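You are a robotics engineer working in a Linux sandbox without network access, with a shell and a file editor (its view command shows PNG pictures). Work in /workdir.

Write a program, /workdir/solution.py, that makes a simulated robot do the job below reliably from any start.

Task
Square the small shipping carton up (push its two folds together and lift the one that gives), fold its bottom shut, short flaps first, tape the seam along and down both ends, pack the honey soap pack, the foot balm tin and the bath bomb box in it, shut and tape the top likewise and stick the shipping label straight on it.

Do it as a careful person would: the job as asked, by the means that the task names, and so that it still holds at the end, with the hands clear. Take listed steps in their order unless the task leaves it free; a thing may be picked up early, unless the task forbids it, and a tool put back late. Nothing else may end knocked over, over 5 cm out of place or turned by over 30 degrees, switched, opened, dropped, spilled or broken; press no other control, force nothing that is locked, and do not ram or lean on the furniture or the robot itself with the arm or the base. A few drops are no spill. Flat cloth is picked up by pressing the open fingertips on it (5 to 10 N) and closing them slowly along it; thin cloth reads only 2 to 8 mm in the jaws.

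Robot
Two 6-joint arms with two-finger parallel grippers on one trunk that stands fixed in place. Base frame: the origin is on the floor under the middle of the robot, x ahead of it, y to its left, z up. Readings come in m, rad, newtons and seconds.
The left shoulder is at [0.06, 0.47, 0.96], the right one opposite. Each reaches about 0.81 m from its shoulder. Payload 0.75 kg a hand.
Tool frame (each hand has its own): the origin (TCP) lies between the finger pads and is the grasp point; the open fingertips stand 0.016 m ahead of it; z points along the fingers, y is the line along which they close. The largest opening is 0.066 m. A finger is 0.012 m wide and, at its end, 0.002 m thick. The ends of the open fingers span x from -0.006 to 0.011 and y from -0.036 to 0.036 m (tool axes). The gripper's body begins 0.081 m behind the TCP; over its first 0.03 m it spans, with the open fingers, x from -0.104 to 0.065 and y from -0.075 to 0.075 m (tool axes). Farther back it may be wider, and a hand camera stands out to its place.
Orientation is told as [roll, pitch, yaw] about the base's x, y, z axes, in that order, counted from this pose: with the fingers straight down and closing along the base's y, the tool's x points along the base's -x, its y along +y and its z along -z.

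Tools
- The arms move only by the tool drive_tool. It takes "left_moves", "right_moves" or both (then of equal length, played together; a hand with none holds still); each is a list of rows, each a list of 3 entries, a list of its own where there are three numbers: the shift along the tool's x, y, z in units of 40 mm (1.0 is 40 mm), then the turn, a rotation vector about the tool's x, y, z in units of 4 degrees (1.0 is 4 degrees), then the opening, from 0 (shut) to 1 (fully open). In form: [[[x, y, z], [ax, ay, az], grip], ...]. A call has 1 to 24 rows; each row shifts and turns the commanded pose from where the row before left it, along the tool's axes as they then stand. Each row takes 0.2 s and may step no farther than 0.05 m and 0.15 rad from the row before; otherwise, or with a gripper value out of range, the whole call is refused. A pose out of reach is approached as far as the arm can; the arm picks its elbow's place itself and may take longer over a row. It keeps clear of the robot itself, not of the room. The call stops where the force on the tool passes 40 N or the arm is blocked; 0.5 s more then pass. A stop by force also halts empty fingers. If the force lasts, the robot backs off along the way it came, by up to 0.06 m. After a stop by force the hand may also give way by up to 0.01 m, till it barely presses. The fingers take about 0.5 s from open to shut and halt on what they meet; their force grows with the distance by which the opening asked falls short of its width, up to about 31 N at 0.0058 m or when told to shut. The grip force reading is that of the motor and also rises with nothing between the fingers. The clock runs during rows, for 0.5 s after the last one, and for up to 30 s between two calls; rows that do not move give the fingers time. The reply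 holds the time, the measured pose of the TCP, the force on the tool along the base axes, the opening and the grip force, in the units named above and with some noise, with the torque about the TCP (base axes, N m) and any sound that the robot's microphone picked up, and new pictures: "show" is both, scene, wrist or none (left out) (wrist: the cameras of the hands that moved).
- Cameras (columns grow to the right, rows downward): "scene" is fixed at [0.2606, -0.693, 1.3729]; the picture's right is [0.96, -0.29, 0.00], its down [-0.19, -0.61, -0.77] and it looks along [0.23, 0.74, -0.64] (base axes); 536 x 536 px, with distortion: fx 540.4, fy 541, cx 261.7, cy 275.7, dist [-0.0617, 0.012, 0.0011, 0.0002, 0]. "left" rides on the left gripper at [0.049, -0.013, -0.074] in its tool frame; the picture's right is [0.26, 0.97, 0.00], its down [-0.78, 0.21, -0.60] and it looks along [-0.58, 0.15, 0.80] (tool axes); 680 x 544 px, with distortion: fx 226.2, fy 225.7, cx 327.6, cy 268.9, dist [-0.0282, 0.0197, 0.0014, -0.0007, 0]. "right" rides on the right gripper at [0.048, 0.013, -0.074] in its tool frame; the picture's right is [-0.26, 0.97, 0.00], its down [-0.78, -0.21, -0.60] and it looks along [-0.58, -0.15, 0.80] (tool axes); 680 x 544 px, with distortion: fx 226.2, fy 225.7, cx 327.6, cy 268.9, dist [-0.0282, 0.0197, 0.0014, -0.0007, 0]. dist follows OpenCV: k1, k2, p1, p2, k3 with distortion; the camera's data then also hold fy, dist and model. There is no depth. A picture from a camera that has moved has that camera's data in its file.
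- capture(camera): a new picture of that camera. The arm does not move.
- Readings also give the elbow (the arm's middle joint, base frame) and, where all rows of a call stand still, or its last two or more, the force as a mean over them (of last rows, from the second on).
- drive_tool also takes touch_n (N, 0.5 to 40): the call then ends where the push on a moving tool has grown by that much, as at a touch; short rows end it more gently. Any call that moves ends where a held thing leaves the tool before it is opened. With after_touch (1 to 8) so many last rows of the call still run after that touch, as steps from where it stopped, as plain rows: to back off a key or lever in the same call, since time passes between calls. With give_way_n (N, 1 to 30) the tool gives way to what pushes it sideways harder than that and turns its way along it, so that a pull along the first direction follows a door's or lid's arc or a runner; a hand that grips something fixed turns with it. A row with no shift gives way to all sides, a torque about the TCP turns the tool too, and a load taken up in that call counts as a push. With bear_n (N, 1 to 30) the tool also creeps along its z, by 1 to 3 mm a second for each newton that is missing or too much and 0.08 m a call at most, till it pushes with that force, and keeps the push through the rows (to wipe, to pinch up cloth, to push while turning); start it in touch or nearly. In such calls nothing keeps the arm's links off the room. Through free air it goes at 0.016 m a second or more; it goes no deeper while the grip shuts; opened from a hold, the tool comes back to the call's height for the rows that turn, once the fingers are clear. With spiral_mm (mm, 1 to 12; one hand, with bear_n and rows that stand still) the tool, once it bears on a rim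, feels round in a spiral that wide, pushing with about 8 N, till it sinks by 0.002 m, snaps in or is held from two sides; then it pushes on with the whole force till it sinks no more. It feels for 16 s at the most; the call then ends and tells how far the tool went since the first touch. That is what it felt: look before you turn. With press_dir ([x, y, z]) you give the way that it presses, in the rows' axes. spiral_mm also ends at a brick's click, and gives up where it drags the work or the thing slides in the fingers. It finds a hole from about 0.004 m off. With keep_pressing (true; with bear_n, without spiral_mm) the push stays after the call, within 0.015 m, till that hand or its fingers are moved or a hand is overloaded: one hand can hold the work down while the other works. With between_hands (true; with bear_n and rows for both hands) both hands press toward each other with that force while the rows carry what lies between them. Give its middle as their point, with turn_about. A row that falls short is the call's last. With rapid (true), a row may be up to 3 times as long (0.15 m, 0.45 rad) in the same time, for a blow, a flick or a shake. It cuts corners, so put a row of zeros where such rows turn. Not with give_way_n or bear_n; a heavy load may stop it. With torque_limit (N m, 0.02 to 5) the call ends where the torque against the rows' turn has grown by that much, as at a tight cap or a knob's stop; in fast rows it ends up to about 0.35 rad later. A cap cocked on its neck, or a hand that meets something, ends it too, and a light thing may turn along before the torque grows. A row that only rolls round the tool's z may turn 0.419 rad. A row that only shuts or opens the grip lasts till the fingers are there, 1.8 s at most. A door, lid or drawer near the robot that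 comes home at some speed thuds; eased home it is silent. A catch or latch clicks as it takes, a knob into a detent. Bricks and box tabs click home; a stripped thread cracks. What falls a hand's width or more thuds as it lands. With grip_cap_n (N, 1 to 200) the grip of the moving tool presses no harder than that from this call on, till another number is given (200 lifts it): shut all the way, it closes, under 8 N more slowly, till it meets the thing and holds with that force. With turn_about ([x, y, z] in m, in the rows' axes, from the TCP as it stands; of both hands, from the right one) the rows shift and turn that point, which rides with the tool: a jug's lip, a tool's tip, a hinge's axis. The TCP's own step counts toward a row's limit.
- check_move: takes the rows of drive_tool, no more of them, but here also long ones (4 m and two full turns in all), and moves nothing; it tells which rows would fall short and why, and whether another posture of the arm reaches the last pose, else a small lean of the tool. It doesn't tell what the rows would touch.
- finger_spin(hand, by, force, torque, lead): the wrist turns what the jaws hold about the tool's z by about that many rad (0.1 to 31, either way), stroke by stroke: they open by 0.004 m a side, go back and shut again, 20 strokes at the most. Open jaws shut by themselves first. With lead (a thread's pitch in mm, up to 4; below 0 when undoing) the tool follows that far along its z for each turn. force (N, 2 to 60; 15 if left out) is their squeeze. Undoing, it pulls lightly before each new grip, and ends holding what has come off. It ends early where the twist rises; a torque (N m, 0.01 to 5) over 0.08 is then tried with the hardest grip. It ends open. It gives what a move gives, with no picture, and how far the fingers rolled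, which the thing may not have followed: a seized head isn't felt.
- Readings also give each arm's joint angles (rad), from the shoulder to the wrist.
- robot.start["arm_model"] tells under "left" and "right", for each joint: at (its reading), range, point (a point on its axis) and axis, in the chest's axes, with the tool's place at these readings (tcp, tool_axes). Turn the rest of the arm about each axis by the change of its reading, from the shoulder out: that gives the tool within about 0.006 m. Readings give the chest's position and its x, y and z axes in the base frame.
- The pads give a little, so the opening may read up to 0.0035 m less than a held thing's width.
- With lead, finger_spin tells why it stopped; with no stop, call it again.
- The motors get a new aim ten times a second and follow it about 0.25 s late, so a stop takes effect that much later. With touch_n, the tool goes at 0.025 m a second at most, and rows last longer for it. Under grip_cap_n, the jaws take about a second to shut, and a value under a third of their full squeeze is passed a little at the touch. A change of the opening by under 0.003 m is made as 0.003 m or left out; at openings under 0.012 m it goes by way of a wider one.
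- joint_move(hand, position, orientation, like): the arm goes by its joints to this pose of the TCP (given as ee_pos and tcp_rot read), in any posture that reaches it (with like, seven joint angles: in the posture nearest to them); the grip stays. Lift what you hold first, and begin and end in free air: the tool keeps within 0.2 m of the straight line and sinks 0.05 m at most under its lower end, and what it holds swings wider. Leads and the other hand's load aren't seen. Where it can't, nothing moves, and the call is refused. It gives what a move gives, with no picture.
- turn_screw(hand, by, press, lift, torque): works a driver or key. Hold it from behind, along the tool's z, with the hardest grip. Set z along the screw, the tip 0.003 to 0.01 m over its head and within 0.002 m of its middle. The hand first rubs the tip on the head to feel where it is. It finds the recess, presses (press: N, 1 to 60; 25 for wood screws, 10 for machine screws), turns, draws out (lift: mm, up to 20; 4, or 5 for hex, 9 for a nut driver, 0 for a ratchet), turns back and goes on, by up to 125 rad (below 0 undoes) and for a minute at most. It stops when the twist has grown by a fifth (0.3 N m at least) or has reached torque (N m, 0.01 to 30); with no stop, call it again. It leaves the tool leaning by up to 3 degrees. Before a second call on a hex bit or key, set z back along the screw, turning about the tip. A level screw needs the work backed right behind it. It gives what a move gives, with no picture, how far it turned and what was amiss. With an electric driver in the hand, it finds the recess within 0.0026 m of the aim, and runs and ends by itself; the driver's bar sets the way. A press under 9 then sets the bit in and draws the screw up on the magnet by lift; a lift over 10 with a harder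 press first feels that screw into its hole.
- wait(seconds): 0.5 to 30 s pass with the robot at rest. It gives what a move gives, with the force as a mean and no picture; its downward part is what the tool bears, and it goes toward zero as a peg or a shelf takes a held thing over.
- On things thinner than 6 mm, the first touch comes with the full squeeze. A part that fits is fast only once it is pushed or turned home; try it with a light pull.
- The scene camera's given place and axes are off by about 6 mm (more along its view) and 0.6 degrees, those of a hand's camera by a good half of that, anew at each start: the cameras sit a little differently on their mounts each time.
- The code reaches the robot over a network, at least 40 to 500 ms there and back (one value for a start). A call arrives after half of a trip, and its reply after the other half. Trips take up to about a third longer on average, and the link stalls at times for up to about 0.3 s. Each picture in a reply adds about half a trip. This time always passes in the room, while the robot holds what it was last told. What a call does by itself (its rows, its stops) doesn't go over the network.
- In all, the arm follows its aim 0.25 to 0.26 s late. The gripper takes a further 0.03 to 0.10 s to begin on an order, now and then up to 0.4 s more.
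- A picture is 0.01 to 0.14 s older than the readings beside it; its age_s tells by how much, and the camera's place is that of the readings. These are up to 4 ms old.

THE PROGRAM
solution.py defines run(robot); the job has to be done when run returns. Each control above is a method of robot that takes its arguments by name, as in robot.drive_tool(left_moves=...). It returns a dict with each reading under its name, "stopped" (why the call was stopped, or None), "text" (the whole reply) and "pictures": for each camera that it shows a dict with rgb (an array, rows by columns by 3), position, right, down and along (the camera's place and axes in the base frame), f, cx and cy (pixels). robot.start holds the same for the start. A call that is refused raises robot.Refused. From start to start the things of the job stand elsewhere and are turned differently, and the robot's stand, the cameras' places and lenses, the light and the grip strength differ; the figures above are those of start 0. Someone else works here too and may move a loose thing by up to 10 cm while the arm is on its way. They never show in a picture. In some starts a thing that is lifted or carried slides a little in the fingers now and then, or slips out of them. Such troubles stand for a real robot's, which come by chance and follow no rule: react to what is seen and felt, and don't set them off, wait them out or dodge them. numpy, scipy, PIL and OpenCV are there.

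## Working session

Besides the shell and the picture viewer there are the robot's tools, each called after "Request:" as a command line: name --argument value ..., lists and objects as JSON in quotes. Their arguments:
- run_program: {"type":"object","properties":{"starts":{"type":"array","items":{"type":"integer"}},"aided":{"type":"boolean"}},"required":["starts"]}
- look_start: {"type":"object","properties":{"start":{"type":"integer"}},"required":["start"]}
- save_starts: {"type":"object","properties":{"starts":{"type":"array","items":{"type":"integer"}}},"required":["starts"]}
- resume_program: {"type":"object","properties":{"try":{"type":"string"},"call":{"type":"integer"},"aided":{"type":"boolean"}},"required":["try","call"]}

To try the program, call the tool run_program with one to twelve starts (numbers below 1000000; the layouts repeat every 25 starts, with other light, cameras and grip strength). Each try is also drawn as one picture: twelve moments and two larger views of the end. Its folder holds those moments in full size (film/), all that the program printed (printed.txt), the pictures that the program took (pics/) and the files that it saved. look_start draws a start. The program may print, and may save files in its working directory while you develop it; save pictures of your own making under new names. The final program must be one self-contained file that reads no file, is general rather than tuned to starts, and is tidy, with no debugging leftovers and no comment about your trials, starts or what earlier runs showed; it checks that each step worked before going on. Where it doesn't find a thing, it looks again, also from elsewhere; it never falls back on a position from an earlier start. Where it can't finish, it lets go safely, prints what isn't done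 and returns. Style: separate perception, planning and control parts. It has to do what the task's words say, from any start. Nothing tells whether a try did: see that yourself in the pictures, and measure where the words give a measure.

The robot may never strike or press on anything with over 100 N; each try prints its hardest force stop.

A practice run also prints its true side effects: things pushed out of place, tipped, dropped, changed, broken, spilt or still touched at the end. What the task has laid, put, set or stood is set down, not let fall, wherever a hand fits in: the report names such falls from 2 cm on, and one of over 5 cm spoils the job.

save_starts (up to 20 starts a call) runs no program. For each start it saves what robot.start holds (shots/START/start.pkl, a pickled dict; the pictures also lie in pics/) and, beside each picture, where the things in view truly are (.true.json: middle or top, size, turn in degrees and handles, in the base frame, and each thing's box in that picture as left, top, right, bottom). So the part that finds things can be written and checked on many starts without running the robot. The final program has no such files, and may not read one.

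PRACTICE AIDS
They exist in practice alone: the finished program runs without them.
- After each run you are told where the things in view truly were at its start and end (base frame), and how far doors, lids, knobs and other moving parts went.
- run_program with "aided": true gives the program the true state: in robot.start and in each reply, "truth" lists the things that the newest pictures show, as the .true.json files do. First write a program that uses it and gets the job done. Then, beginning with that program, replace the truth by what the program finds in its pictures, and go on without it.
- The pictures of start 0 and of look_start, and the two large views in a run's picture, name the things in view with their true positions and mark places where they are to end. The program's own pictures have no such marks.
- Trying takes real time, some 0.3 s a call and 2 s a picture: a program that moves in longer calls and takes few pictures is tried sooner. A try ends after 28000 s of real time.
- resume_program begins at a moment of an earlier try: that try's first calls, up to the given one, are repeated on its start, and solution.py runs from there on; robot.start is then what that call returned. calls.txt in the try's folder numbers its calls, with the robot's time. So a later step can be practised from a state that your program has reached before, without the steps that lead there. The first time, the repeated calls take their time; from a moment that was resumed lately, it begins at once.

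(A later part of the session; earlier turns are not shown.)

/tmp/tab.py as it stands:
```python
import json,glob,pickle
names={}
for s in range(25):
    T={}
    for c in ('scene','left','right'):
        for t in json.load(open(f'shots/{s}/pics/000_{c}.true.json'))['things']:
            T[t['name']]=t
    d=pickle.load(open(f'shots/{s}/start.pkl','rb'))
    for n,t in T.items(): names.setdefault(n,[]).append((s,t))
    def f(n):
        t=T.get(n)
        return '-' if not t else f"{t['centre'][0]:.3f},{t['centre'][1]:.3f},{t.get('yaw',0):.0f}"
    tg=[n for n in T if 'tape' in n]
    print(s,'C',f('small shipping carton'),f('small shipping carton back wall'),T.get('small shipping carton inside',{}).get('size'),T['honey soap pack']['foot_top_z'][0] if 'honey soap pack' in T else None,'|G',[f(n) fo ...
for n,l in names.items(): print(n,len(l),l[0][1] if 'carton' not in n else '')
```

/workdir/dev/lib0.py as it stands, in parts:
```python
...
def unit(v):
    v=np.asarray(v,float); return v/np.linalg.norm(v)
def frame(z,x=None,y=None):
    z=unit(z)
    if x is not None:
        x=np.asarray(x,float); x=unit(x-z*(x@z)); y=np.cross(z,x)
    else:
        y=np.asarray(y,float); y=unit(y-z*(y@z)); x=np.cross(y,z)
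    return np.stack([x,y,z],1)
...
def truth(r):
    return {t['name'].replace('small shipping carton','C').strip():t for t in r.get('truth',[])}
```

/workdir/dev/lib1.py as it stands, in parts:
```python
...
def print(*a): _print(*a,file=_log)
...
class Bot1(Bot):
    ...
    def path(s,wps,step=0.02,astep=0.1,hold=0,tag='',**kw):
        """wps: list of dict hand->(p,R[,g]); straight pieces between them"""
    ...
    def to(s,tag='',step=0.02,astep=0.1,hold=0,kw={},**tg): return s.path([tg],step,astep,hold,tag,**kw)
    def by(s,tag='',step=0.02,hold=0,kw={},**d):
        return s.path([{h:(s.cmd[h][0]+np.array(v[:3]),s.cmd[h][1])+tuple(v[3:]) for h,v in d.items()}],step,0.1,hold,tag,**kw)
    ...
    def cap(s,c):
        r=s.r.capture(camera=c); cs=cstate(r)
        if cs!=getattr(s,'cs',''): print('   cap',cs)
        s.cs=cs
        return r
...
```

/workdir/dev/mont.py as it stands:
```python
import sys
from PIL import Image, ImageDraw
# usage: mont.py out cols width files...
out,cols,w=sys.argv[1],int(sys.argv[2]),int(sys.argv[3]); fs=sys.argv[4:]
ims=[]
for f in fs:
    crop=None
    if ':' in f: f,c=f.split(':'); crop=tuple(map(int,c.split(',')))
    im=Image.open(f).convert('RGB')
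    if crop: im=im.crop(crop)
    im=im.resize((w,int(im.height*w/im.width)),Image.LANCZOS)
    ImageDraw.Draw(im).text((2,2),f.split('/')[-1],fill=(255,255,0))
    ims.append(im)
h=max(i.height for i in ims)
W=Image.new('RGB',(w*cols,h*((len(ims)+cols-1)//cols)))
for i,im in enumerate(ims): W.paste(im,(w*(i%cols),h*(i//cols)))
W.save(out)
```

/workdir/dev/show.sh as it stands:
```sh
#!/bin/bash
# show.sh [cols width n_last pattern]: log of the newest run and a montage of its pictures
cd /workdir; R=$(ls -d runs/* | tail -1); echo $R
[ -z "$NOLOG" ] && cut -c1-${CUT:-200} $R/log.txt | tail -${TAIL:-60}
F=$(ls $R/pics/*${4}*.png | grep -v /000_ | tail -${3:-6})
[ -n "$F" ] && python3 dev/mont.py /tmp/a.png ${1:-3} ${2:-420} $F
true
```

Request:
resume_program --try "runs/026_start2" --call 53 --aided true

```text
start 2: the program ran to its end; ended at 155 s after 24 calls; force stops 0; side effects: gift carton left bottom is still touched; picture: runs/030_start2/film.png
truly, at the start (base frame, m): small shipping carton middle [0.445, -0.145, 0.742], turned -90.0 degrees; honey soap pack middle [0.461, 0.181, 0.754], turned 15.0 degrees; small shipping carton inside top [0.4, -0.145, 0.818], turned -90.0 degrees; foot balm tin middle [0.426, 0.086, 0.756], turned -16.0 degrees; bath bomb box middle [0.329, 0.103, 0.761], turned 121.0 degrees; shipping label middle [0.585, 0.125, 0.815], turned -90.0 degrees; small shipping carton left bottom flap middle [0.36, -0.11, 0.748], turned to 0.0 degrees (shut 90.0, open 0.0); small shipping carton front bottom flap middle [0.356, -0.145, 0.742], turned to 0.0 degrees (shut 90.0, open 0.0); small shipping carton back bottom flap middle [0.356, -0.295, 0.751], turned to 0.0 degrees (shut 90.0, open 0.0); small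 shipping carton left wall middle [0.445, -0.11, 0.748], turned to 2.0 degrees (shut 90.0, open 0.0); small shipping carton back wall middle [0.445, -0.295, 0.751], turned to 178.0 degrees (shut 90.0, open 0.0); label feeder middle [0.611, 0.125, 0.777], turned -90.0 degrees; small shipping carton left top flap middle [0.53, -0.11, 0.748], turned to 0.0 degrees (shut 90.0, open 0.0); small shipping carton front top flap middle [0.534, -0.145, 0.742], turned to 0.0 degrees (shut 90.0, open 0.0); small shipping carton back top flap middle [0.534, -0.295, 0.751], turned to 0.0 degrees (shut 90.0, open 0.0)
truly, at the end (base frame, m): small shipping carton middle [0.306, -0.069, 0.866], turned -80.0 degrees; honey soap pack middle [0.461, 0.181, 0.754], turned 15.0 degrees; small shipping carton inside top [0.381, -0.056, 0.911], turned -80.0 degrees; foot balm tin middle [0.427, 0.09, 0.756], turned -14.0 degrees; bath bomb box middle [0.329, 0.103, 0.761], turned 121.0 degrees; shipping label middle [0.585, 0.125, 0.815], turned -90.0 degrees; small shipping carton left bottom flap middle [0.363, 0.051, 0.951], turned to 0.3 degrees (shut 90.0, open 0.0); small shipping carton left wall middle [0.363, 0.052, 0.866], turned to 87.8 degrees (shut 90.0, open 0.0); small shipping carton front bottom flap middle [0.306, -0.069, 0.955], turned to 0.6 degrees (shut 90.0, open 0.0); small shipping carton back bottom flap middle [0.458, -0.049, 0.955], turned to -0.2 degrees (shut 90.0, open 0.0); small shipping carton right bottom flap middle [0.396, -0.132, 0.919], turned to 80.9 degrees (shut 90.0, open 0.0); small shipping carton back wall middle [0.458, -0.049, 0.866], turned to 92.2 degrees (shut 90.0, open 0.0); small shipping carton left top flap middle [0.363, 0.051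, 0.782], turned to 1.3 degrees (shut 90.0, open 0.0); small shipping carton right wall middle [0.401, -0.169, 0.867], turned to 87.8 degrees (shut 90.0, open 0.0); small shipping carton front top flap middle [0.306, -0.069, 0.778], turned to -0.1 degrees (shut 90.0, open 0.0); small shipping carton back top flap middle [0.458, -0.049, 0.778], turned to 0.4 degrees (shut 90.0, open 0.0)
truly, parts that move: small shipping carton left bottom flap turns from 90 (shut) to 0 (open) degrees: 0 at the start, -0.2 to 0.8 on the way, 0.3 at the end; small shipping carton front bottom flap turns from 90 (shut) to 0 (open) degrees: 0 at the start, 0 to 0.8 on the way, 0.6 at the end; small shipping carton back bottom flap turns from 90 (shut) to 0 (open) degrees: 0 at the start, -5 to 0.1 on the way, -0.2 at the end; small shipping carton left wall turns from 90 (shut) to 0 (open) degrees: 2 at the start, 2 to 87.8 on the way, 87.8 at the end; small shipping carton back wall turns from 90 (shut) to 0 (open) degrees: 178 at the start, 92.2 to 178 on the way, 92.2 at the end; small shipping carton left top flap turns from 90 (shut) to 0 (open) degrees: 0 at the start, 0 to 1.3 on the way, 1.3 at the end; small shipping carton front top flap turns from 90 (shut) to 0 (open) degrees: 0 at the start, -0.4 to 1.5 on the way, -0.1 at the end; small shipping carton back top flap turns from 90 (shut) to 0 (open) degrees: 0 at the start, 0 to 1.2 on the way, 0.4 at the end
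```

```bash
cd /workdir; dev/show.sh 3 420 6
```

```text
runs/030_start2
restored /workdir/runs/026_start2/data.pkl out
[up] t=110 L[0.385 0.146 1.053] e[ -5.  -1. -17.] F[ 0. -0. -2.] w40 a2 R[ 0.388 -0.266  1.055] e[ -2.   1. -12.] F[-0. -0. -1.] w40 a2
      C[0.296, -0.062, 0.866] y-83.0 t90 Bb=0 Bt=0 bw=99 Fb=1 Lb=0 Lt=1 lw=81 Rb=-0 Rt=-0 rw=81
C right bottom flap [0.387, -0.174, 0.913] [-1.0, 0.03, 0.0] -0.0
C left bottom flap [0.359, 0.048, 0.913] [1.0, -0.03, 0.0] 0.0
C left wall [0.434, 0.044, 0.866] [0.0, 0.0, 1.0] 81.2
C right wall [0.312, -0.171, 0.866] [0.0, 0.0, 1.0] 81.2
C back bottom flap [0.45, -0.065, 0.917] [0.13, -0.99, 0.0] 0.0
C front bottom flap [0.296, -0.062, 0.917] [-0.13, 0.99, 0.0] 0.8
C back wall [0.462, -0.174, 0.866] [0.0, 0.0, 1.0] 98.8
C left top flap [0.359, 0.048, 0.82] [-1.0, 0.03, 0.0] 1.3
C right top flap [0.387, -0.174, 0.82] [1.0, -0.03, 0.0] -0.0
C back top flap [0.45, -0.065, 0.816] [-0.13, 0.99, 0.0] 0.4
yaw 7.188537142736655
J left t=114.2 None err mm [  0.2   3.7 -10.2] deg [1.1 0.6 0.6] [1.112, 0.442, 0.0, 1.098, -0.33, 1.515, 1.248]
[down] t=116 L[0.357 0.049 0.976] e[-2. -1. -5.] F[0. 0. 1.] w40 a1
      C[0.296, -0.062, 0.866] y-83.0 t90 Bb=0 Bt=0 bw=99 Fb=1 Ft=2 Lb=0 Lt=1 lw=81 Rb=-0 rw=81
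[grip] t=118 L[0.357 0.049 0.975] e[-2. -1. -6.] F[-1.  1.  3.] w3 a1
      C[0.304, -0.069, 0.866] y-79.0 t90 Bb=0 Bt=0 bw=95 Fb=1 Ft=1 Lb=-0 Lt=1 lw=85 Rb=-0 rw=85
J right t=121.8 None err mm [-0.7 -3.4 -9.2] deg [-0.9  1.  -0.6] [0.532, 0.223, 0.0, 1.408, 0.401, 1.363, 0.365]
[pre] t=123 R[ 0.413 -0.173  0.994] e[-0. -3. -4.] F[ 0. -1.  1.] w40 a1
      C[0.304, -0.069, 0.866] y-79.0 t90 Bb=0 bw=95 Fb=1 Ft=1 Lb=0 Lt=1 lw=85 Rb=-0 Rt=-0 rw=85
[fold10] t=125 R[ 0.409 -0.156  0.99 ] e[-1. -5. -8.] F[-1. -2.  0.] w40 a1
      C[0.304, -0.069, 0.866] y-79.0 t90 Bb=0 bw=96 Fb=1 Ft=1 Lb=0 Lt=1 lw=84 Rb=1 Rt=-0 rw=84
[fold20] t=126 R[ 0.411 -0.149  0.989] e[ 3. -8. -7.] F[-2. -4.  1.] w40 a1
      C[0.306, -0.068, 0.866] y-78.0 t90 Bb=0 bw=96 Fb=1 Ft=1 Lb=0 Lt=1 lw=84 Rb=6 Rt=-0 rw=84
[fold35] t=128 R[ 0.412 -0.138  0.984] e[  6. -12.  -5.] F[-3. -6.  4.] w40 a1
      C[0.307, -0.068, 0.866] y-77.0 t90 Bb=0 Bt=0 bw=96 Fb=1 Lb=1 Lt=1 lw=84 Rb=16 Rt=-0 rw=84
[fold50] t=130 R[ 0.411 -0.122  0.975] e[  6. -10.  -3.] F[-1. -5.  6.] w40 a1
      C[0.307, -0.067, 0.866] y-77.0 t90 Bb=-1 Bt=0 bw=96 Fb=1 Lb=1 Lt=1 lw=84 Rb=33 Rt=-0 rw=84
[fold70] t=132 R[ 0.407 -0.105  0.961] e[ 6. -7.  2.] F[-1. -3.  9.] w40 a1
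      C[0.307, -0.068, 0.866] y-77.0 t90 Bb=-5 Bt=0 bw=96 Fb=1 Lb=1 Lt=1 lw=84 Rb=55 Rt=-0 rw=84
[back] t=134 R[ 0.409 -0.151  0.984] e[ -1.   0. -15.] F[2. 2. 0.] w40 a2
      C[0.305, -0.068, 0.866] y-79.0 t90 Bb=-1 bw=95 Fb=1 Ft=1 Lb=1 Lt=1 lw=85 Rb=27 Rt=-0 rw=85
[fold90] t=138 R[ 0.4   -0.092  0.943] e[-0. -1.  7.] F[-2. -2. 12.] w40 a0
      C[0.307, -0.068, 0.866] y-79.0 t90 Bb=-5 Bt=1 bw=94 Fb=1 Ft=-0 Lb=1 Lt=1 lw=86 Rb=76 Rt=-0 rw=86
[fold110] t=140 R[ 0.398 -0.092  0.912] e[-1.  1. -1.] F[0. 1. 3.] w40 a0
      C[0.308, -0.068, 0.866] y-79.0 t90 Bb=-1 Bt=1 bw=93 Fb=1 Ft=-0 Lb=1 Lt=1 lw=87 Rb=111 Rt=-0 rw=87
   cap C[0.307, -0.069, 0.866] y-79.0 t90 Bb=-1 Bt=1 bw=93 Fb=1 Ft=-0 Lb=1 Lt=1 lw=87 Rb=111 Rt=-0 rw=87
[back] t=143 R[ 0.404 -0.122  0.971] e[ -1.  -1. -15.] F[ 3.  2. -0.] w40 a2
      C[0.306, -0.069, 0.866] y-80.0 t90 Bb=-1 Bt=0 bw=92 Fb=1 Ft=0 Lb=1 Lt=1 lw=88 Rb=58 Rt=-0 rw=88
[fold130] t=148 R[ 0.401 -0.101  0.894] e[ 0. -1.  0.] F[1. 2. 3.] w40 a0
      C[0.307, -0.069, 0.866] y-80.0 t90 Bb=-1 Bt=1 bw=93 Fb=1 Ft=-0 Lb=0 Lt=1 lw=87 Rb=134 Rt=-0 rw=87
[fold150] t=149 R[ 0.4   -0.106  0.881] e[-3.  8.  2.] F[-0.  4.  9.] w40 a1
      C[0.307, -0.069, 0.866] y-80.0 t90 Bb=0 Bt=1 bw=93 Fb=1 Ft=-0 Lb=0 Lt=1 lw=87 Rb=147 Rt=-0 rw=87
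[back] t=153 R[ 0.402 -0.115  0.962] e[ -2.  -3. -16.] F[ 2.  3. -0.] w40 a2
      C[0.306, -0.069, 0.866] y-80.0 t90 Bb=-0 Bt=0 bw=92 Fb=1 Ft=-0 Lb=0 Lt=1 lw=88 Rb=81 Rt=-0 rw=88
[up] t=154 R[ 0.401 -0.114  1.066] e[ -3.  -2. -12.] F[-2. -2. -1.] w40 a2
   cap C[0.306, -0.069, 0.866] y-80.0 t90 Bb=-0 Bt=0 bw=92 Fb=1 Ft=-0 Lb=0 Lt=1 lw=88 Rb=81 rw=88
```

```bash
cd /workdir
cat runs/012_start2/solution.py; cut -c1-200 runs/012_start2/log.txt | tail -30; python3 /tmp/tab.py | head -60
```

```text
import os,sys,time
sys.path.insert(0,'/workdir/dev')
from lib1 import *
def run(robot):
    b=Bot1(robot)
    def gs():
        g=truth(b.last).get('blue tape gun'); 
        if g: print('   ',g['centre'],g['yaw'],g['tilt'],g['foot_top_z'],g['handles'],'M',b.last['right_moment'],b.last['right_grasp_force'])
    p,R=b.cmd['right']
    for dz in (0.05,0.1,0.16):
        b.to('lift',right=(p+[0,0,dz],R),step=0.01,hold=3); gs()
    b.cap('right')
    b.to('yaw',right=([0.45,-0.45,1.04],aim(-90,90)),hold=2); gs()
    R=aim(-90,140)
    b.to('tilt',right=([0.53,-0.28,1.0],R),hold=2); gs()
    b.cap('right'); b.cap('scene')
    RL=aim(-60,60)
    b.to(left=([0.42,-0.07,0.85],RL),step=0.03)
    b.to(left=([0.42,-0.07,0.785],RL))
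    b.by('tl',left=[0,0,-0.04],step=0.005,kw=dict(touch_n=6))
    b.by('tl',left=[0,0,-0.012],step=0.005)
    b.by('tg',right=[0,0,-0.09],step=0.005,kw=dict(touch_n=5)); gs()
    b.by('press',right=[0,0,-0.012],step=0.005,hold=2); gs()
    b.cap('left'); b.cap('right')
    for i in range(4):
        b.by('draw',right=[-0.04,0,0],step=0.008,hold=2); gs()
    b.cap('left'); b.cap('right'); b.cap('scene')
[yaw] t=30 R[ 0.447 -0.451  1.032] e[-3. -1. -8.] F[-1. -0. -4.] w22
      C[0.445, -0.145, 0.742] y-90.0 t0 Bb=0 Bt=0 bw=178 Fb=0 Ft=0 Rb=-0 Rt=-0 rw=2
    [0.462, -0.498, 0.999] -92.0 40 [0.875, 1.123] [[0.448, -0.427, 1.06]] M [0.29, 0.09, 0.01] 32.3
[tilt] t=34 R[ 0.527 -0.282  0.992] e[-3. -2. -8.] F[-3.  0. -4.] w22
      C[0.445, -0.145, 0.742] y-90.0 t0 Bb=0 Bt=0 bw=178 Ft=0 Lt=0 lw=2 Rb=-0 Rt=-0 rw=2
    [0.546, -0.291, 0.94] -158.0 89 [0.783, 1.096] [[0.532, -0.29, 1.034]] M [-0.01, 0.1, 0.01] 32.1
   cap C[0.445, -0.145, 0.742] y-90.0 t0 Bb=0 Bt=0 bw=178 Fb=0 Ft=0 Lb=0 Lt=0 lw=2
[] t=38 L[ 0.421 -0.066  0.849] e[ 1.  4. -1.] F[-2.  4.  1.] w66
[] t=39 L[ 0.425 -0.071  0.792] e[ 5. -1.  7.] F[-0.  0.  2.] w66
STOP stopped in row 8 (left hand): the force on the tool changed by as much as was asked; the c
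[tl] t=42 L[ 0.425 -0.073  0.766] e[0. 0. 0.] F[ 1. -2.  3.] w66
      C[0.446, -0.148, 0.742] y-90.0 t0 Bb=0 Bt=0 bw=178 Fb=0 Ft=-0 Lb=0 Lt=0 lw=2
[tl] t=43 L[ 0.426 -0.074  0.766] e[ 1. -1. 12.] F[-2.  3.  5.] w66
      C[0.447, -0.149, 0.742] y-90.0 t0 Bb=0 Bt=0 bw=178 Fb=0 Ft=-0 Lb=0 Lt=0 lw=2
STOP stopped in row 10 (right hand): the force on the tool changed by as much as was asked; the
[tg] t=46 R[ 0.526 -0.281  0.956] e[0. 0. 0.] F[-1.  0. -0.] w22
      C[0.447, -0.149, 0.742] y-90.0 t0 Bb=0 Bt=0 bw=178 Fb=0 Ft=0 Lb=0 Lt=0 lw=2
    [0.546, -0.29, 0.904] -169.0 90 [0.748, 1.06] [[0.532, -0.289, 0.998]] M [0.17, 0.08, -0.02] 31.4
[press] t=48 R[ 0.528 -0.28   0.955] e[ 2.  1. 12.] F[-1. -1.  6.] w22
    [0.548, -0.289, 0.904] -168.0 89 [0.747, 1.06] [[0.534, -0.288, 0.998]] M [-0.13, 0.56, 0.04] 31.9
[draw] t=51 R[ 0.494 -0.282  0.955] e[ 7. -1. 12.] F[ 3. -0.  9.] w22
    [0.513, -0.29, 0.904] -173.0 90 [0.748, 1.06] [[0.499, -0.289, 0.998]] M [0.02, 0.34, 0.0] 32.1
[draw] t=53 R[ 0.452 -0.282  0.955] e[ 6. -1. 12.] F[ 4. -0. 10.] w22
      C[0.448, -0.149, 0.742] y-90.0 t0 Bb=0 Bt=0 bw=178 Fb=0 Ft=0 Lb=0 Lt=0 lw=2
    [0.472, -0.29, 0.904] -173.0 90 [0.748, 1.06] [[0.458, -0.289, 0.998]] M [0.01, 0.42, 0.02] 31.8
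[draw] t=55 R[ 0.413 -0.281  0.955] e[ 6.  0. 11.] F[ 2.  0. 11.] w22
    [0.433, -0.288, 0.904] -175.0 90 [0.748, 1.059] [[0.419, -0.287, 0.998]] M [0.01, 0.5, 0.01] 32.1
[draw] t=57 R[ 0.373 -0.281  0.954] e[ 7.  0. 11.] F[ 3. -0.  8.] w22
      C[0.448, -0.149, 0.742] y-90.0 t0 Bb=1 Bt=0 bw=178 Fb=0 Ft=0 Lb=0 Lt=0 lw=2
    [0.394, -0.288, 0.903] -173.0 90 [0.747, 1.059] [[0.38, -0.287, 0.997]] M [0.07, 0.43, 0.02] 32.1
0 C 0.489,-0.068,-96 0.474,-0.217,0 [0.208, 0.138] 0.74 |G [] |L 0.625,0.243,-98 |s 0.422,0.128,-180 |t 0.593,0.111,-70 |b 0.514,0.258,99 cam [ 0.26 -0.69  1.37] 540.4
1 C - 0.432,-0.371,0 [0.208, 0.138] 0.74 |G [] |L 0.585,0.075,-90 |s 0.479,0.144,-164 |t 0.449,0.007,46 |b 0.363,0.075,100 cam [ 0.13 -0.76  1.43] 498.6
2 C 0.445,-0.145,-90 0.445,-0.295,0 [0.208, 0.138] 0.74 |G [] |L 0.585,0.125,-90 |s 0.461,0.181,15 |t 0.426,0.086,-16 |b 0.329,0.103,121 cam [ 0.31 -0.19  1.76] 494.3
3 C 0.489,-0.165,-86 0.499,-0.315,0 [0.208, 0.138] 0.74 |G ['0.506,-0.556,-4'] |L 0.641,0.100,-63 |s 0.432,0.169,175 |t 0.309,0.027,12 |b 0.416,0.016,128 cam [ 0.28 -0.27  1.77] 509.0
4 C 0.441,-0.173,-83 0.460,-0.322,0 [0.208, 0.138] 0.74 |G ['0.554,-0.596,5'] |L 0.561,0.109,-102 |s 0.434,0.201,27 |t 0.610,-0.058,176 |b 0.452,0.019,-149 cam [0.25 0.04 1.83] 495.5
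5 C 0.416,-0.253,-110 0.365,-0.394,0 [0.208, 0.138] 0.74 |G [] |L 0.572,0.047,-107 |s 0.484,-0.078,-1 |t 0.418,0.122,-98 |b 0.357,-0.032,17 cam [0.09 0.15 2.07] 679.9
6 C 0.390,-0.249,-65 0.452,-0.385,0 [0.208, 0.138] 0.74 |G ['0.494,-0.592,-2'] |L 0.603,0.062,-99 |s 0.405,0.117,-91 |t 0.579,-0.127,-105 |b 0.397,-0.058,-100 cam [ 0.21 -0.05  1.81] 579.5
7 C 0.393,-0.236,-84 0.408,-0.385,0 [0.208, 0.138] 0.74 |G ['0.501,-0.560,-12'] |L 0.568,0.092,-87 |s 0.350,-0.011,-73 |t 0.442,0.138,-98 |b 0.453,0.040,22 cam [-0.01 -0.18  2.01] 679.9
8 C 0.437,-0.221,-99 0.414,-0.369,0 [0.208, 0.138] 0.74 |G ['0.613,-0.618,4'] |L 0.580,0.115,-87 |s 0.460,0.146,117 |t 0.528,-0.024,-78 |b 0.337,0.000,-60 cam [ 0.15 -0.17  1.74] 597.1
9 C 0.511,-0.163,-112 0.456,-0.302,0 [0.208, 0.138] 0.74 |G [] |L 0.596,0.081,-68 |s 0.459,0.250,117 |t 0.479,0.039,-75 |b 0.565,0.243,146 cam [0.16 0.77 1.69] 679.9
10 C 0.348,-0.210,-77 0.381,-0.356,0 [0.208, 0.138] 0.74 |G ['0.420,-0.632,7'] |L 0.495,0.053,-93 |s 0.281,0.097,72 |t 0.549,-0.169,134 |b 0.386,0.113,51 cam [ 0.17 -0.15  1.75] 543.8
11 C 0.308,-0.136,-69 0.363,-0.276,0 [0.208, 0.138] 0.74 |G [] |L 0.536,0.133,-87 |s 0.302,0.186,66 |t 0.411,0.065,78 |b 0.399,0.168,129 cam [-0.13 -0.17  2.02] 679.9
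12 C - 0.445,-0.295,0 [0.208, 0.138] 0.74 |G [] |L 0.585,0.125,-90 |s 0.385,0.106,3 |t 0.340,0.031,69 |b 0.366,0.178,-86 cam [ 0.33 -0.32  1.74] 526.5
13 C - 0.407,-0.306,0 [0.208, 0.138] 0.74 |G [] |L 0.535,0.212,-93 |s 0.395,0.269,-20 |t 0.383,0.039,147 |b 0.485,0.061,40 cam [ 0.14 -0.23  1.76] 615.6
14 C 0.335,-0.177,-91 0.332,-0.327,0 [0.208, 0.138] 0.74 |G ['0.489,-0.536,5'] |L 0.553,0.100,-72 |s 0.343,0.198,47 |t 0.526,-0.030,-90 |b 0.361,0.015,-120 cam [ 0.06 -0.1   1.74] 588.2
15 C 0.510,-0.153,-95 0.496,-0.302,0 [0.208, 0.138] 0.74 |G [] |L 0.585,0.125,-90 |s 0.471,0.200,155 |t 0.486,0.040,83 |b 0.318,0.090,85 cam [ 0.29 -0.03  1.74] 602.1
16 C 0.384,-0.177,-75 0.423,-0.321,0 [0.208, 0.138] 0.74 |G ['0.503,-0.479,20'] |L 0.559,0.199,-126 |s 0.380,0.146,56 |t 0.399,0.015,31 |b 0.575,-0.165,-1 cam [0.27 0.19 1.73] 497.2
17 C 0.384,-0.078,-105 0.346,-0.223,0 [0.208, 0.138] 0.74 |G [] |L 0.527,0.173,-91 |s 0.411,0.216,-53 |t 0.562,0.058,4 |b 0.279,0.129,-89 cam [0.   0.11 2.02] 679.9
18 C 0.453,-0.266,-23 0.591,-0.324,0 [0.208, 0.138] 0.74 |G [] |L 0.572,-0.024,-101 |s 0.423,0.132,119 |t 0.374,-0.065,-134 |b 0.379,0.036,95 cam [ 0.28 -0.05  1.76] 512.4
19 C 0.416,-0.154,-103 0.383,-0.300,0 [0.208, 0.138] 0.74 |G [] |L 0.538,0.065,-104 |s 0.427,0.233,-160 |t 0.281,0.182,-169 |b 0.349,0.082,51 cam [0.28 0.16 1.72] 511.4
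20 C 0.484,-0.137,-91 0.481,-0.287,0 [0.208, 0.138] 0.74 |G [] |L 0.638,0.168,-94 |s 0.511,0.233,-38 |t 0.496,0.086,97 |b 0.411,0.114,-94 cam [0.24 0.38 1.89] 653.8
21 C 0.483,-0.086,-72 0.529,-0.229,0 [0.208, 0.138] 0.74 |G [] |L 0.616,0.242,-80 |s 0.493,0.230,92 |t 0.580,0.115,-29 |b 0.450,0.118,-85 cam [ 0.3  -0.24  1.71] 637.0
22 C 0.360,-0.250,-73 0.404,-0.393,0 [0.208, 0.138] 0.74 |G [] |L 0.527,0.004,-93 |s 0.302,0.173,-173 |t 0.417,0.165,135 |b 0.330,0.012,-98 cam [ 0.   -0.09  2.09] 679.9
23 C - 0.291,-0.418,0 [0.208, 0.138] 0.74 |G ['0.435,-0.573,8'] |L 0.508,-0.089,-77 |s 0.324,0.055,82 |t 0.443,0.112,151 |b 0.415,-0.082,15 cam [0.08 0.08 1.93] 403.8
24 C 0.495,-0.095,-90 0.495,-0.245,0 [0.208, 0.138] 0.74 |G [] |L 0.635,0.175,-90 |s 0.468,0.212,178 |t 0.471,0.292,-18 |b 0.580,0.068,89 cam [0.25 0.4  1.91] 626.8
small shipping carton 21 
honey soap pack 25 {'name': 'honey soap pack', 'centre': [0.422, 0.128, 0.754], 'size': [0.08, 0.05, 0.028], 'yaw': -180.0, 'tilt': 0, 'foot_top_z': [0.74, 0.768], 'box': [476, 165, 524, 223]}
small shipping carton inside 25 
foot balm tin 25 {'name': 'foot balm tin', 'centre': [0.593, 0.111, 0.756], 'size': [0.054, 0.054, 0.031], 'yaw': -70.0, 'tilt': 0, 'foot_top_z': [0.74, 0.771]}
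bath bomb box 25 {'name': 'bath bomb box', 'centre': [0.514, 0.258, 0.761], 'size': [0.052, 0.052, 0.042], 'yaw': 99.0, 'tilt': 0, 'foot_top_z': [0.74, 0.782], 'box': [551, 203, 617, 240]}
shipping label 25 {'name': 'shipping label', 'centre': [0.625, 0.243, 0.815], 'size': [0.076, 0.114, 0.0], 'yaw': -98.0, 'tilt': 0, 'foot_top_z': [0.814, 0.816], 'box': [535, 316, 552, 320]}
small shipping carton front bottom flap 24 
small shipping carton back bottom flap 25 
small shipping carton left bottom flap 24 
label feeder 19 {'name': 'label feeder', 'centre': [0.651, 0.239, 0.777], 'size': [0.12, 0.118, 0.075], 'yaw': -98.0, 'tilt': 0, 'foot_top_z': [0.74, 0.815], 'box': [509, 312, 559, 328]}
small shipping carton right bottom flap 2 
small shipping carton left wall 24 
small shipping carton back wall 25 
small shipping carton right wall 2 
small shipping carton left top flap 25 
small shipping carton front top flap 25 
small shipping carton back top flap 22 
blue tape gun 9 {'name': 'blue tape gun', 'centre': [0.506, -0.556, 0.769], 'size': [0.307, 0.125, 0.058], 'yaw': -4.0, 'tilt': 0, 'foot_top_z': [0.74, 0.798], 'handles': [[0.411, -0.567, 0.769]], 'box': [72, 85, 250, 307]}
leaflet 8 {'name': 'leaflet', 'centre': [0.803, -0.29, 0.873], 'size': [0.42, 0.193, 0.265], 'yaw': -85.0, 'tilt': 0, 'foot_top_z': [0.74, 1.005], 'box': [281, 255, 607, 499]}
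short divider 4 {'name': 'short divider', 'centre': [0.525, 0.92, 0.762], 'size': [0.003, 0.054, 0.034], 'yaw': -90.0, 'tilt': 0, 'foot_top_z': [0.745, 0.779]}
bamboo wall panel 3 {'name': 'bamboo wall panel', 'centre': [0.525, 1.0, 0.773], 'size': [0.008, 0.11, 0.056], 'yaw': -90.0, 'tilt': 0, 'foot_top_z': [0.745, 0.801]}
green brush cup 1 {'name': 'green brush cup', 'centre': [0.5, 0.795, 0.777], 'size': [0.05, 0.05, 0.075], 'yaw': -90.0, 'tilt': 0, 'foot_top_z': [0.74, 0.815]}
long slotted block 1 {'name': 'long slotted block', 'centre': [0.375, 0.905, 0.747], 'size': [0.21, 0.07, 0.015], 'yaw': -90.0, 'tilt': 0, 'foot_top_z': [0.74, 0.755]}
```

View /tmp/a.png

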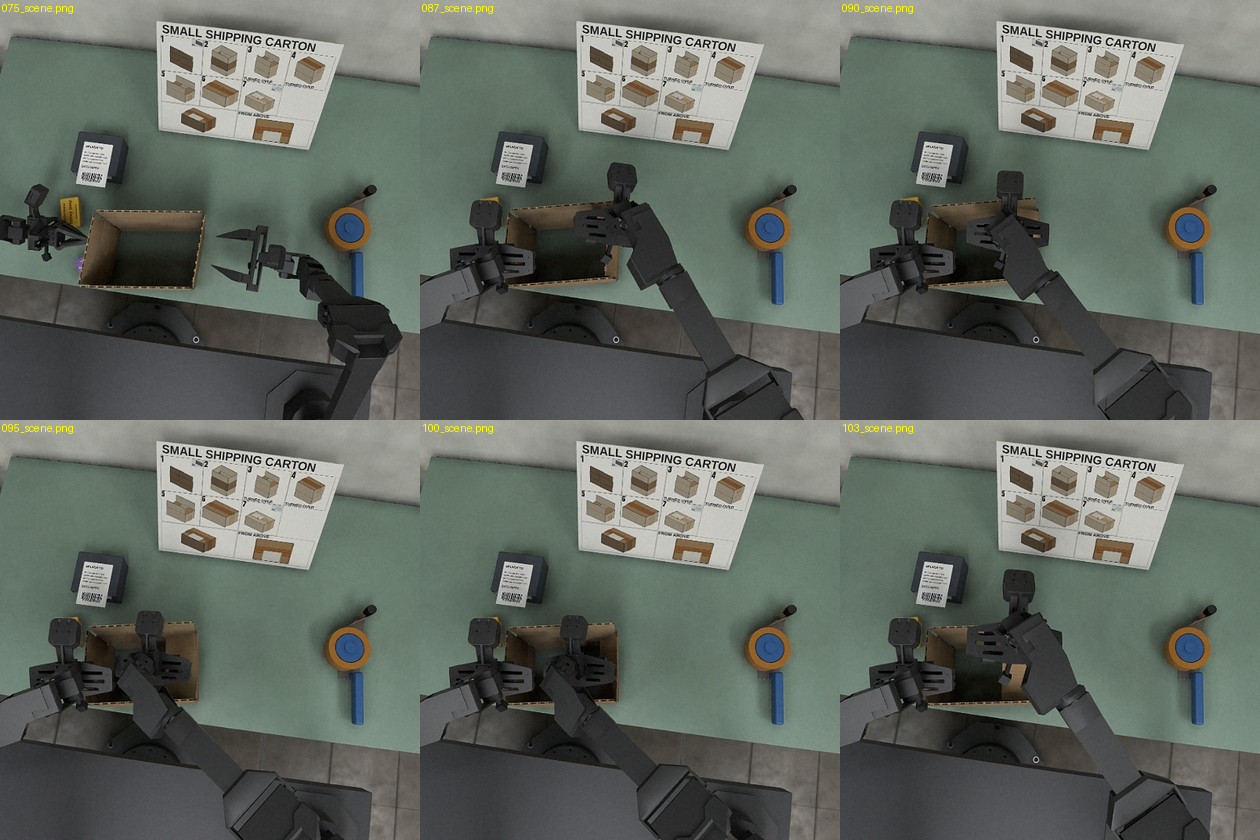

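```bash
cd /workdir; cat > dev/lib2.py <<'E'
from lib1 import *
Z=np.array([0,0,1.])
def flap(b,n):
    t=truth(b.last)['C '+n+' flap']; return np.array(t['pivot']),np.array(t['axis']),t['now']
def hookpose(H,nin,xdir,a,e,side=0,r=0.058,off=0,w=0.04,dz=0.005):
    """outer pad edge on the flap at angle a; tool x about along xdir; side>0 leans the wrist toward xdir"""
    nin=unit(nin); t=unit(xdir-nin*(xdir@nin)); e=np.radians(e); a=np.radians(a); sd=np.radians(side)
    z0=np.cos(e)*nin-np.sin(e)*Z; yin=np.sin(e)*nin+np.cos(e)*Z
    z=np.cos(sd)*z0-np.sin(sd)*t
    R=frame(z,x=t)
    c=H+r*(np.sin(a)*nin+np.cos(a)*Z)+0.004*(-np.cos(a)*nin+np.sin(a)*Z)+off*t+dz*Z
    return (c-0.016*z+w/2*yin,R,w/0.066)
def box(b,end='bottom'):
    T=truth(b.last); c=T['C']; i=np.array(T['C inside']['top']); y=np.radians(c['yaw'])
    return i,np.array([np.cos(y),np.sin(y),0])
def gs(b):
    g=truth(b.last).get('blue tape gun')
    if g: print('    gun',g['centre'],g['yaw'],g['tilt'],g['foot_top_z'],g['handles'],'M',b.last['right_moment'],b.last['right_grasp_force'])
E
cat > solution.py <<'E'
import os,sys,time
sys.path.insert(0,'/workdir/dev')
from lib2 import *
def run(robot):
    b=Bot1(robot)
    b.by('away',right=[0,-0.2,0.02],step=0.04)
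    b.by('open',left=[0,0,0,0.6],hold=2)
    b.by('up',left=[0,0,0.06],step=0.03)
    c,d=box(b); n=np.cross(Z,d); print(c,d,n)
    H=flap(b,'left bottom')[0]
    def P(a): return hookpose(H,d,-n,a,np.interp(a,[0,45,90,135],[65,75,92,105]),np.interp(a,[0,60,110],[0,5,17]),off=-0.012,dz=0.008)
    p,R,g=P(-10); b.to('pre',left=(p+[0,0,0.05],R,g)); b.to('pre',left=P(-10),hold=1)
    lo=-10
    for a in (20,40,70,110,150,160):
        b.path([{'left':P(t)} for t in np.linspace(lo,a,int((a-lo)/7)+1)[1:]],tag='fold%d'%a,hold=1); lo=a
    b.path([{'left':P(t)} for t in np.arange(150,60,-15)],tag='back',hold=1)
    b.by('up',left=[0,0.02,0.1],step=0.03); b.by('away',left=[0,0.15,0.03],step=0.04); b.cap('scene')
    for name,s in (('back',-1),('front',1)):
        c,d=box(b); n=np.cross(Z,d)
        H=flap(b,name+' bottom')[0]
        def P(a): return hookpose(H,s*n,d,a,np.interp(a,[0,45,90],[75,80,92]),10,dz=0.005,w=0.03)
        p,R,g=P(-10); b.to('pre',right=(p+[0,0,0.06],R,g),step=0.04); b.to('pre',right=P(-10),hold=1)
        lo=-10
        for a in (15,30,45,70,95,105):
            b.path([{'right':P(t)} for t in np.linspace(lo,a,int((a-lo)/7)+1)[1:]],tag='fold%d'%a,hold=1); lo=a
        b.path([{'right':P(t)} for t in np.arange(90,20,-15)],tag='back',hold=1)
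        b.by('up',right=[0,0,0.07],step=0.03)
    b.by('away',right=[0,-0.2,0.02],step=0.04); b.cap('scene')
E
```

```text
(no output)
```

```bash
cd /workdir; tail -2 runs/030_start2/calls.txt
```

```text
76 154.5 s drive_tool
77 154.7 s capture
```

Request:
resume_program --try "runs/030_start2" --call 77 --aided true

```text
start 2: the program ran to its end; ended at 212 s after 37 calls; force stops 0; side effects: none; picture: runs/031_start2/film.png
truly, at the start (base frame, m): small shipping carton middle [0.445, -0.145, 0.742], turned -90.0 degrees; honey soap pack middle [0.461, 0.181, 0.754], turned 15.0 degrees; small shipping carton inside top [0.4, -0.145, 0.818], turned -90.0 degrees; foot balm tin middle [0.426, 0.086, 0.756], turned -16.0 degrees; bath bomb box middle [0.329, 0.103, 0.761], turned 121.0 degrees; shipping label middle [0.585, 0.125, 0.815], turned -90.0 degrees; small shipping carton left bottom flap middle [0.36, -0.11, 0.748], turned to 0.0 degrees (shut 90.0, open 0.0); small shipping carton front bottom flap middle [0.356, -0.145, 0.742], turned to 0.0 degrees (shut 90.0, open 0.0); small shipping carton back bottom flap middle [0.356, -0.295, 0.751], turned to 0.0 degrees (shut 90.0, open 0.0); small shipping carton left wall middle [0.445, -0.11, 0.748], turned to 2.0 degrees (shut 90.0, open 0.0); small shipping carton back wall middle [0.445, -0.295, 0.751], turned to 178.0 degrees (shut 90.0, open 0.0); label feeder middle [0.611, 0.125, 0.777], turned -90.0 degrees; small shipping carton left top flap middle [0.53, -0.11, 0.748], turned to 0.0 degrees (shut 90.0, open 0.0); small shipping carton front top flap middle [0.534, -0.145, 0.742], turned to 0.0 degrees (shut 90.0, open 0.0); small shipping carton back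 top flap middle [0.534, -0.295, 0.751], turned to 0.0 degrees (shut 90.0, open 0.0)
truly, at the end (base frame, m): small shipping carton middle [0.32, -0.009, 0.866], turned -82.0 degrees; honey soap pack middle [0.46, 0.198, 0.754], turned -4.0 degrees; small shipping carton inside top [0.396, 0.002, 0.911], turned -82.0 degrees; foot balm tin middle [0.422, 0.148, 0.756], turned -2.0 degrees; bath bomb box middle [0.328, 0.133, 0.761], turned 99.0 degrees; shipping label middle [0.585, 0.125, 0.815], turned -90.0 degrees; small shipping carton left bottom flap middle [0.38, 0.111, 0.951], turned to -1.4 degrees (shut 90.0, open 0.0); small shipping carton left wall middle [0.38, 0.11, 0.866], turned to 87.5 degrees (shut 90.0, open 0.0); small shipping carton front bottom flap middle [0.325, -0.008, 0.955], turned to 7.9 degrees (shut 90.0, open 0.0); small shipping carton back bottom flap middle [0.473, 0.007, 0.955], turned to -0.2 degrees (shut 90.0, open 0.0); small shipping carton back wall middle [0.473, 0.007, 0.866], turned to 92.5 degrees (shut 90.0, open 0.0); small shipping carton left top flap middle [0.38, 0.109, 0.782], turned to 1.4 degrees (shut 90.0, open 0.0); small shipping carton right bottom flap middle [0.409, -0.074, 0.92], turned to 80.5 degrees (shut 90.0, open 0.0); small shipping carton front top flap middle [0.319, -0.009, 0.778], turned to -0.8 degrees (shut 90.0, open 0.0); small shipping carton back top flap middle [0.472, 0.007, 0.778], turned to 1.0 degrees (shut 90.0, open 0.0); small shipping carton right wall middle [0.413, -0.112, 0.866], turned to 87.5 degrees (shut 90.0, open 0.0)
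truly, parts that move: small shipping carton left bottom flap turns from 90 (shut) to 0 (open) degrees: 0 at the start, -6 to 1.7 on the way, -1.4 at the end; small shipping carton front bottom flap turns from 90 (shut) to 0 (open) degrees: 0 at the start, 0 to 14.9 on the way, 7.9 at the end; small shipping carton back bottom flap turns from 90 (shut) to 0 (open) degrees: 0 at the start, -5 to 0.1 on the way, -0.2 at the end; small shipping carton left wall turns from 90 (shut) to 0 (open) degrees: 2 at the start, 2 to 90.4 on the way, 87.5 at the end; small shipping carton back wall turns from 90 (shut) to 0 (open) degrees: 178 at the start, 89.6 to 178 on the way, 92.5 at the end; small shipping carton left top flap turns from 90 (shut) to 0 (open) degrees: 0 at the start, 0 to 1.8 on the way, 1.4 at the end; small shipping carton front top flap turns from 90 (shut) to 0 (open) degrees: 0 at the start, -2.1 to 1.5 on the way, -0.8 at the end; small shipping carton back top flap turns from 90 (shut) to 0 (open) degrees: 0 at the start, -0.3 to 1.2 on the way, 1 at the end
```

```bash
cd /workdir; TAIL=90 CUT=170 dev/show.sh 3 420 3; tail -2 runs/031*/calls.txt
```

```text
runs/031_start2
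restored /workdir/runs/030_start2/data.pkl up
[away] t=157 R[ 0.407 -0.313  1.089] e[ 3. -1. -9.] F[ 2. -0.  2.] w40 a2
      C[0.306, -0.069, 0.866] y-80.0 t90 Bb=-0 Bt=0 bw=92 Fb=1 Ft=-0 Lb=0 Lt=1 lw=88 Rb=81 rw=88
[open] t=159 L[0.361 0.051 0.975] e[ 2.  1. -6.] F[-0.  1. -1.] w39 a1
[up] t=160 L[0.359 0.054 1.02 ] e[  0.   4. -21.] F[-1.  2. -1.] w39 a2
[ 0.381 -0.056  0.911] [ 0.1736 -0.9848  0.    ] [ 0.9848  0.1736 -0.    ]
[pre] t=162 L[0.376 0.056 1.033] e[  1.  -1. -17.] F[ 3. -4.  1.] w39 a2
[pre] t=163 L[0.374 0.056 0.991] e[-1. -0. -9.] F[ 1. -1.  1.] w39 a1
[fold20] t=165 L[0.379 0.03  0.988] e[ -1.   5. -11.] F[-2.  4. -0.] w39 a2
      C[0.307, -0.08, 0.866] y-80.0 t90 Bb=-0 Bt=0 bw=92 Fb=1 Ft=-0 Lb=1 Lt=1 lw=88 Rb=81 rw=88
[fold40] t=166 L[0.383 0.01  0.978] e[  1.   5. -11.] F[-3.  4. -1.] w39 a2
      C[0.311, -0.098, 0.866] y-81.0 t90 Bb=-0 Bt=0 bw=92 Fb=1 Ft=-0 Lb=2 Lt=1 lw=88 Rb=81 rw=88
[fold70] t=168 L[ 0.385 -0.012  0.95 ] e[ -0.   4. -12.] F[-3.  5. -1.] w39 a2
      C[0.314, -0.117, 0.866] y-81.0 t90 Bb=-0 Bt=0 bw=93 Fb=1 Ft=-0 Lb=2 Lt=1 lw=87 Rb=81 Rt=-0 rw=87
  NO IK left [ 0.3849 -0.0243  0.9354] [ 1.0507  1.0331  0.2738 -0.1912  1.7719  1.1802]
[fold110] t=170 L[ 0.384 -0.019  0.923] e[0. 5. 6.] F[-1.  2.  1.] w39 a6
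      C[0.316, -0.122, 0.866] y-81.0 t90 Bb=-0 Bt=0 bw=93 Fb=0 Ft=-0 Lb=2 Lt=1 lw=87 Rb=80 Rt=-0 rw=87
  NO IK left [ 0.3833 -0.021   0.9089] [ 1.061  1.075  0.269 -0.234  1.791  1.18 ]
[fold150] t=171 L[ 0.384 -0.014  0.918] e[  4. -12.  35.] F[-0.  2.  3.] w39 a10
      C[0.316, -0.122, 0.866] y-81.0 t90 Bb=-0 Bt=0 bw=93 Fb=0 Ft=0 Lb=0 Lt=1 lw=87 Rb=80 Rt=-0 rw=87
[fold160] t=172 L[ 0.383 -0.009  0.918] e[  5. -16.  41.] F[ 3. -3. 11.] w39 a10
      C[0.314, -0.119, 0.869] y-81.0 t90 Bb=-0 Bt=-0 bw=93 Fb=0 Ft=1 Lb=0 Lt=1 lw=87 Rb=80 Rt=-0 rw=87
  NO IK left [ 0.3819 -0.0128  0.8924] [ 1.0987  1.152   0.2865 -0.3745  1.8457  1.1571]
[back] t=173 L[ 0.383 -0.014  0.917] e[ -3.   5. -40.] F[-1.  2.  2.] w39 a11
      C[0.314, -0.122, 0.866] y-81.0 t90 Bb=-0 Bt=-0 bw=93 Fb=0 Ft=1 Lb=0 Lt=1 lw=87 Rb=80 Rt=-0 rw=87
  NO IK left [ 0.3853 -0.0091  1.0069] [ 1.0189  0.8818  0.4378 -0.117   1.7062  1.1757]
[up] t=174 L[ 0.381 -0.013  0.923] e[  -4.  -14. -134.] F[-1.  1. -0.] w39 a11
[away] t=176 L[0.375 0.125 0.974] e[ -10.  -26. -113.] F[ 3. -3.  0.] w39 a11
      C[0.308, -0.019, 0.876] y-83.0 t90 Bb=-0 Bt=-0 bw=93 Fb=0 Ft=1 Lb=-2 Lt=2 lw=87 Rb=80 rw=87
  NO IK right [ 0.4459 -0.0999  1.0771] [ 0.6301  0.7296  0.4059  0.3246  1.9907 -0.3261]
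[pre] t=180 R[ 0.443 -0.116  1.07 ] e[ -22. -113.    3.] F[-2. -1. -0.] w30 a32
  NO IK right [ 0.4649 -0.0033  1.0475] [ 0.635  0.812  0.281  0.33   2.059 -0.325]
[pre] t=181 R[ 0.442 -0.117  0.999] e[ -23. -114.   -8.] F[4. 3. 2.] w30 a32
      C[0.308, -0.019, 0.877] y-83.0 t90 Bb=-0 Bt=-0 bw=93 Fb=0 Lb=-2 Lt=2 lw=87 Rb=80 Rt=-0 rw=87
  NO IK right [ 0.4566 -0.0043  1.009 ] [ 0.635  0.644  0.84   0.295  1.705 -0.443]
[fold15] t=183 R[ 0.419 -0.108  1.001] e[ -20. -102.   -7.] F[3. 2. 2.] w30 a31
  NO IK right [ 0.4318 -0.0074  1.0057] [ 0.688  0.565  0.965  0.265  1.628 -0.422]
[fold30] t=184 R[ 0.406 -0.103  0.997] e[-19. -95.  -6.] F[3. 3. 0.] w30 a31
  NO IK right [ 0.4178 -0.0091  0.9987] [ 0.721  0.525  1.042  0.237  1.574 -0.4  ]
[fold45] t=186 R[ 0.393 -0.097  0.989] e[-18. -87.  -5.] F[2. 2. 0.] w30 a31
  NO IK right [ 0.4049 -0.0107  0.9875] [ 0.759  0.496  1.114  0.209  1.517 -0.384]
[fold70] t=187 R[ 0.376 -0.091  0.967] e[-19. -79.  -5.] F[2. 2. 0.] w30 a31
      C[0.308, -0.019, 0.877] y-83.0 t90 Bb=-0 bw=93 Fb=0 Ft=1 Lb=-2 Lt=2 lw=87 Rb=80 Rt=-0 rw=87
[fold95] t=189 R[ 0.37  -0.09   0.945] e[-18. -77.  -1.] F[2. 3. 1.] w30 a31
      C[0.307, -0.016, 0.872] y-83.0 t90 Bb=-0 bw=93 Fb=0 Ft=1 Lb=-3 Lt=2 lw=87 Rb=82 Rt=-0 rw=87
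[fold105] t=190 R[ 0.37  -0.09   0.938] e[-19. -77.   2.] F[1. 2. 1.] w30 a31
      C[0.307, -0.015, 0.87] y-83.0 t90 Bb=-0 bw=92 Fb=0 Ft=1 Lb=-4 Lt=2 lw=88 Rb=86 Rt=-0 rw=88
  NO IK right [ 0.4115 -0.0099  0.994 ] [ 0.8633  0.8966  0.4151  0.2036  1.7834 -0.7727]
[back] t=192 R[ 0.403 -0.104  1.005] e[-22. -96.   2.] F[-2. -2. -0.] w30 a32
      C[0.306, -0.014, 0.87] y-83.0 t90 Bb=-0 Bt=-0 bw=92 Fb=0 Lb=-3 Lt=2 lw=88 Rb=81 Rt=-0 rw=88
  NO IK right [ 0.4246 -0.0083  1.026 ] [ 0.724  0.503  1.052  0.237  1.573 -0.393]
[up] t=193 R[ 0.407 -0.1    1.074] e[-18. -91.   1.] F[-2. -3. -1.] w30 a31
      C[0.306, -0.014, 0.87] y-83.0 t90 Bb=-0 Bt=-0 bw=92 Fb=0 Ft=1 Lb=-3 Lt=2 lw=88 Rb=81 rw=88
  NO IK right [ 0.4002 -0.0097  1.0705] [ 0.726  0.592  0.667  0.248  1.861 -0.326]
[pre] t=195 R[ 0.297 -0.038  1.057] e[ -6. -23.  -5.] F[0. 2. 1.] w30 a31
[pre] t=197 R[ 0.297 -0.044  1.006] e[ -6. -28.   4.] F[0. 2. 6.] w30 a31
      C[0.306, -0.01, 0.866] y-83.0 t90 Bb=-0 Bt=-0 bw=93 Fb=0 Ft=1 Lb=-3 Lt=1 lw=87 Rb=81 rw=87
[fold15] t=198 R[ 0.31  -0.049  1.006] e[-18. -37.   4.] F[-2.  3.  6.] w30 a30
      C[0.31, -0.016, 0.866] y-82.0 t90 Bb=-0 Bt=1 bw=91 Fb=6 Ft=-1 Lb=-4 Lt=1 lw=89 Rb=81 rw=89
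[fold30] t=200 R[ 0.32  -0.052  1.006] e[-23. -42.   9.] F[-2.  4.  8.] w30 a30
      C[0.312, -0.02, 0.866] y-81.0 t90 Bb=-0 bw=90 Fb=11 Ft=-1 Lb=-5 Lt=1 lw=90 Rb=81 Rt=-0 rw=90
[fold45] t=201 R[ 0.33  -0.054  1.005] e[-26. -45.  17.] F[-3.  5. 12.] w29 a29
      C[0.316, -0.022, 0.866] y-79.0 t90 Bb=-0 bw=90 Fb=15 Ft=-2 Lb=-6 Lt=1 lw=90 Rb=81 Rt=-0 rw=90
[fold70] t=202 R[ 0.36  -0.074  0.973] e[-13. -68.   7.] F[1. 0. 1.] w30 a31
      C[0.327, -0.02, 0.866] y-73.0 t90 Bb=-0 bw=93 Fb=12 Ft=1 Lb=-2 Lt=1 lw=87 Rb=82 Rt=-0 rw=87
[fold95] t=205 R[ 0.363 -0.077  0.946] e[-17. -71.   6.] F[-1. -0.  3.] w30 a31
      C[0.336, -0.017, 0.866] y-74.0 t90 Bb=-0 bw=92 Fb=7 Ft=-2 Lb=-2 Lt=1 lw=88 Rb=81 Rt=-0 rw=88
[fold105] t=206 R[ 0.362 -0.079  0.936] e[-16. -73.   6.] F[0. 0. 1.] w30 a31
      C[0.336, -0.016, 0.866] y-75.0 t90 Bb=-0 bw=92 Fb=8 Ft=-2 Lb=-2 Lt=1 lw=88 Rb=81 Rt=-0 rw=88
[back] t=208 R[ 0.333 -0.063  0.987] e[-10. -53. -10.] F[ 1.  1. -0.] w30 a32
      C[0.32, -0.009, 0.866] y-82.0 t90 Bb=-0 bw=92 Fb=8 Ft=-1 Lb=-1 Lt=1 lw=88 Rb=80 Rt=-0 rw=88
[up] t=209 R[ 0.336 -0.059  1.069] e[ -7. -49.   2.] F[-2. -2. -2.] w30 a32
      C[0.32, -0.009, 0.866] y-82.0 t90 Bb=-0 Bt=1 bw=92 Fb=8 Ft=-1 Lb=-1 Lt=1 lw=88 Rb=80 rw=88
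[away] t=211 R[ 0.235 -0.226  1.1  ] e[-108.  -16.   14.] F[1. 0. 1.] w30 a31
113 211.1 s drive_tool
114 211.4 s capture
```

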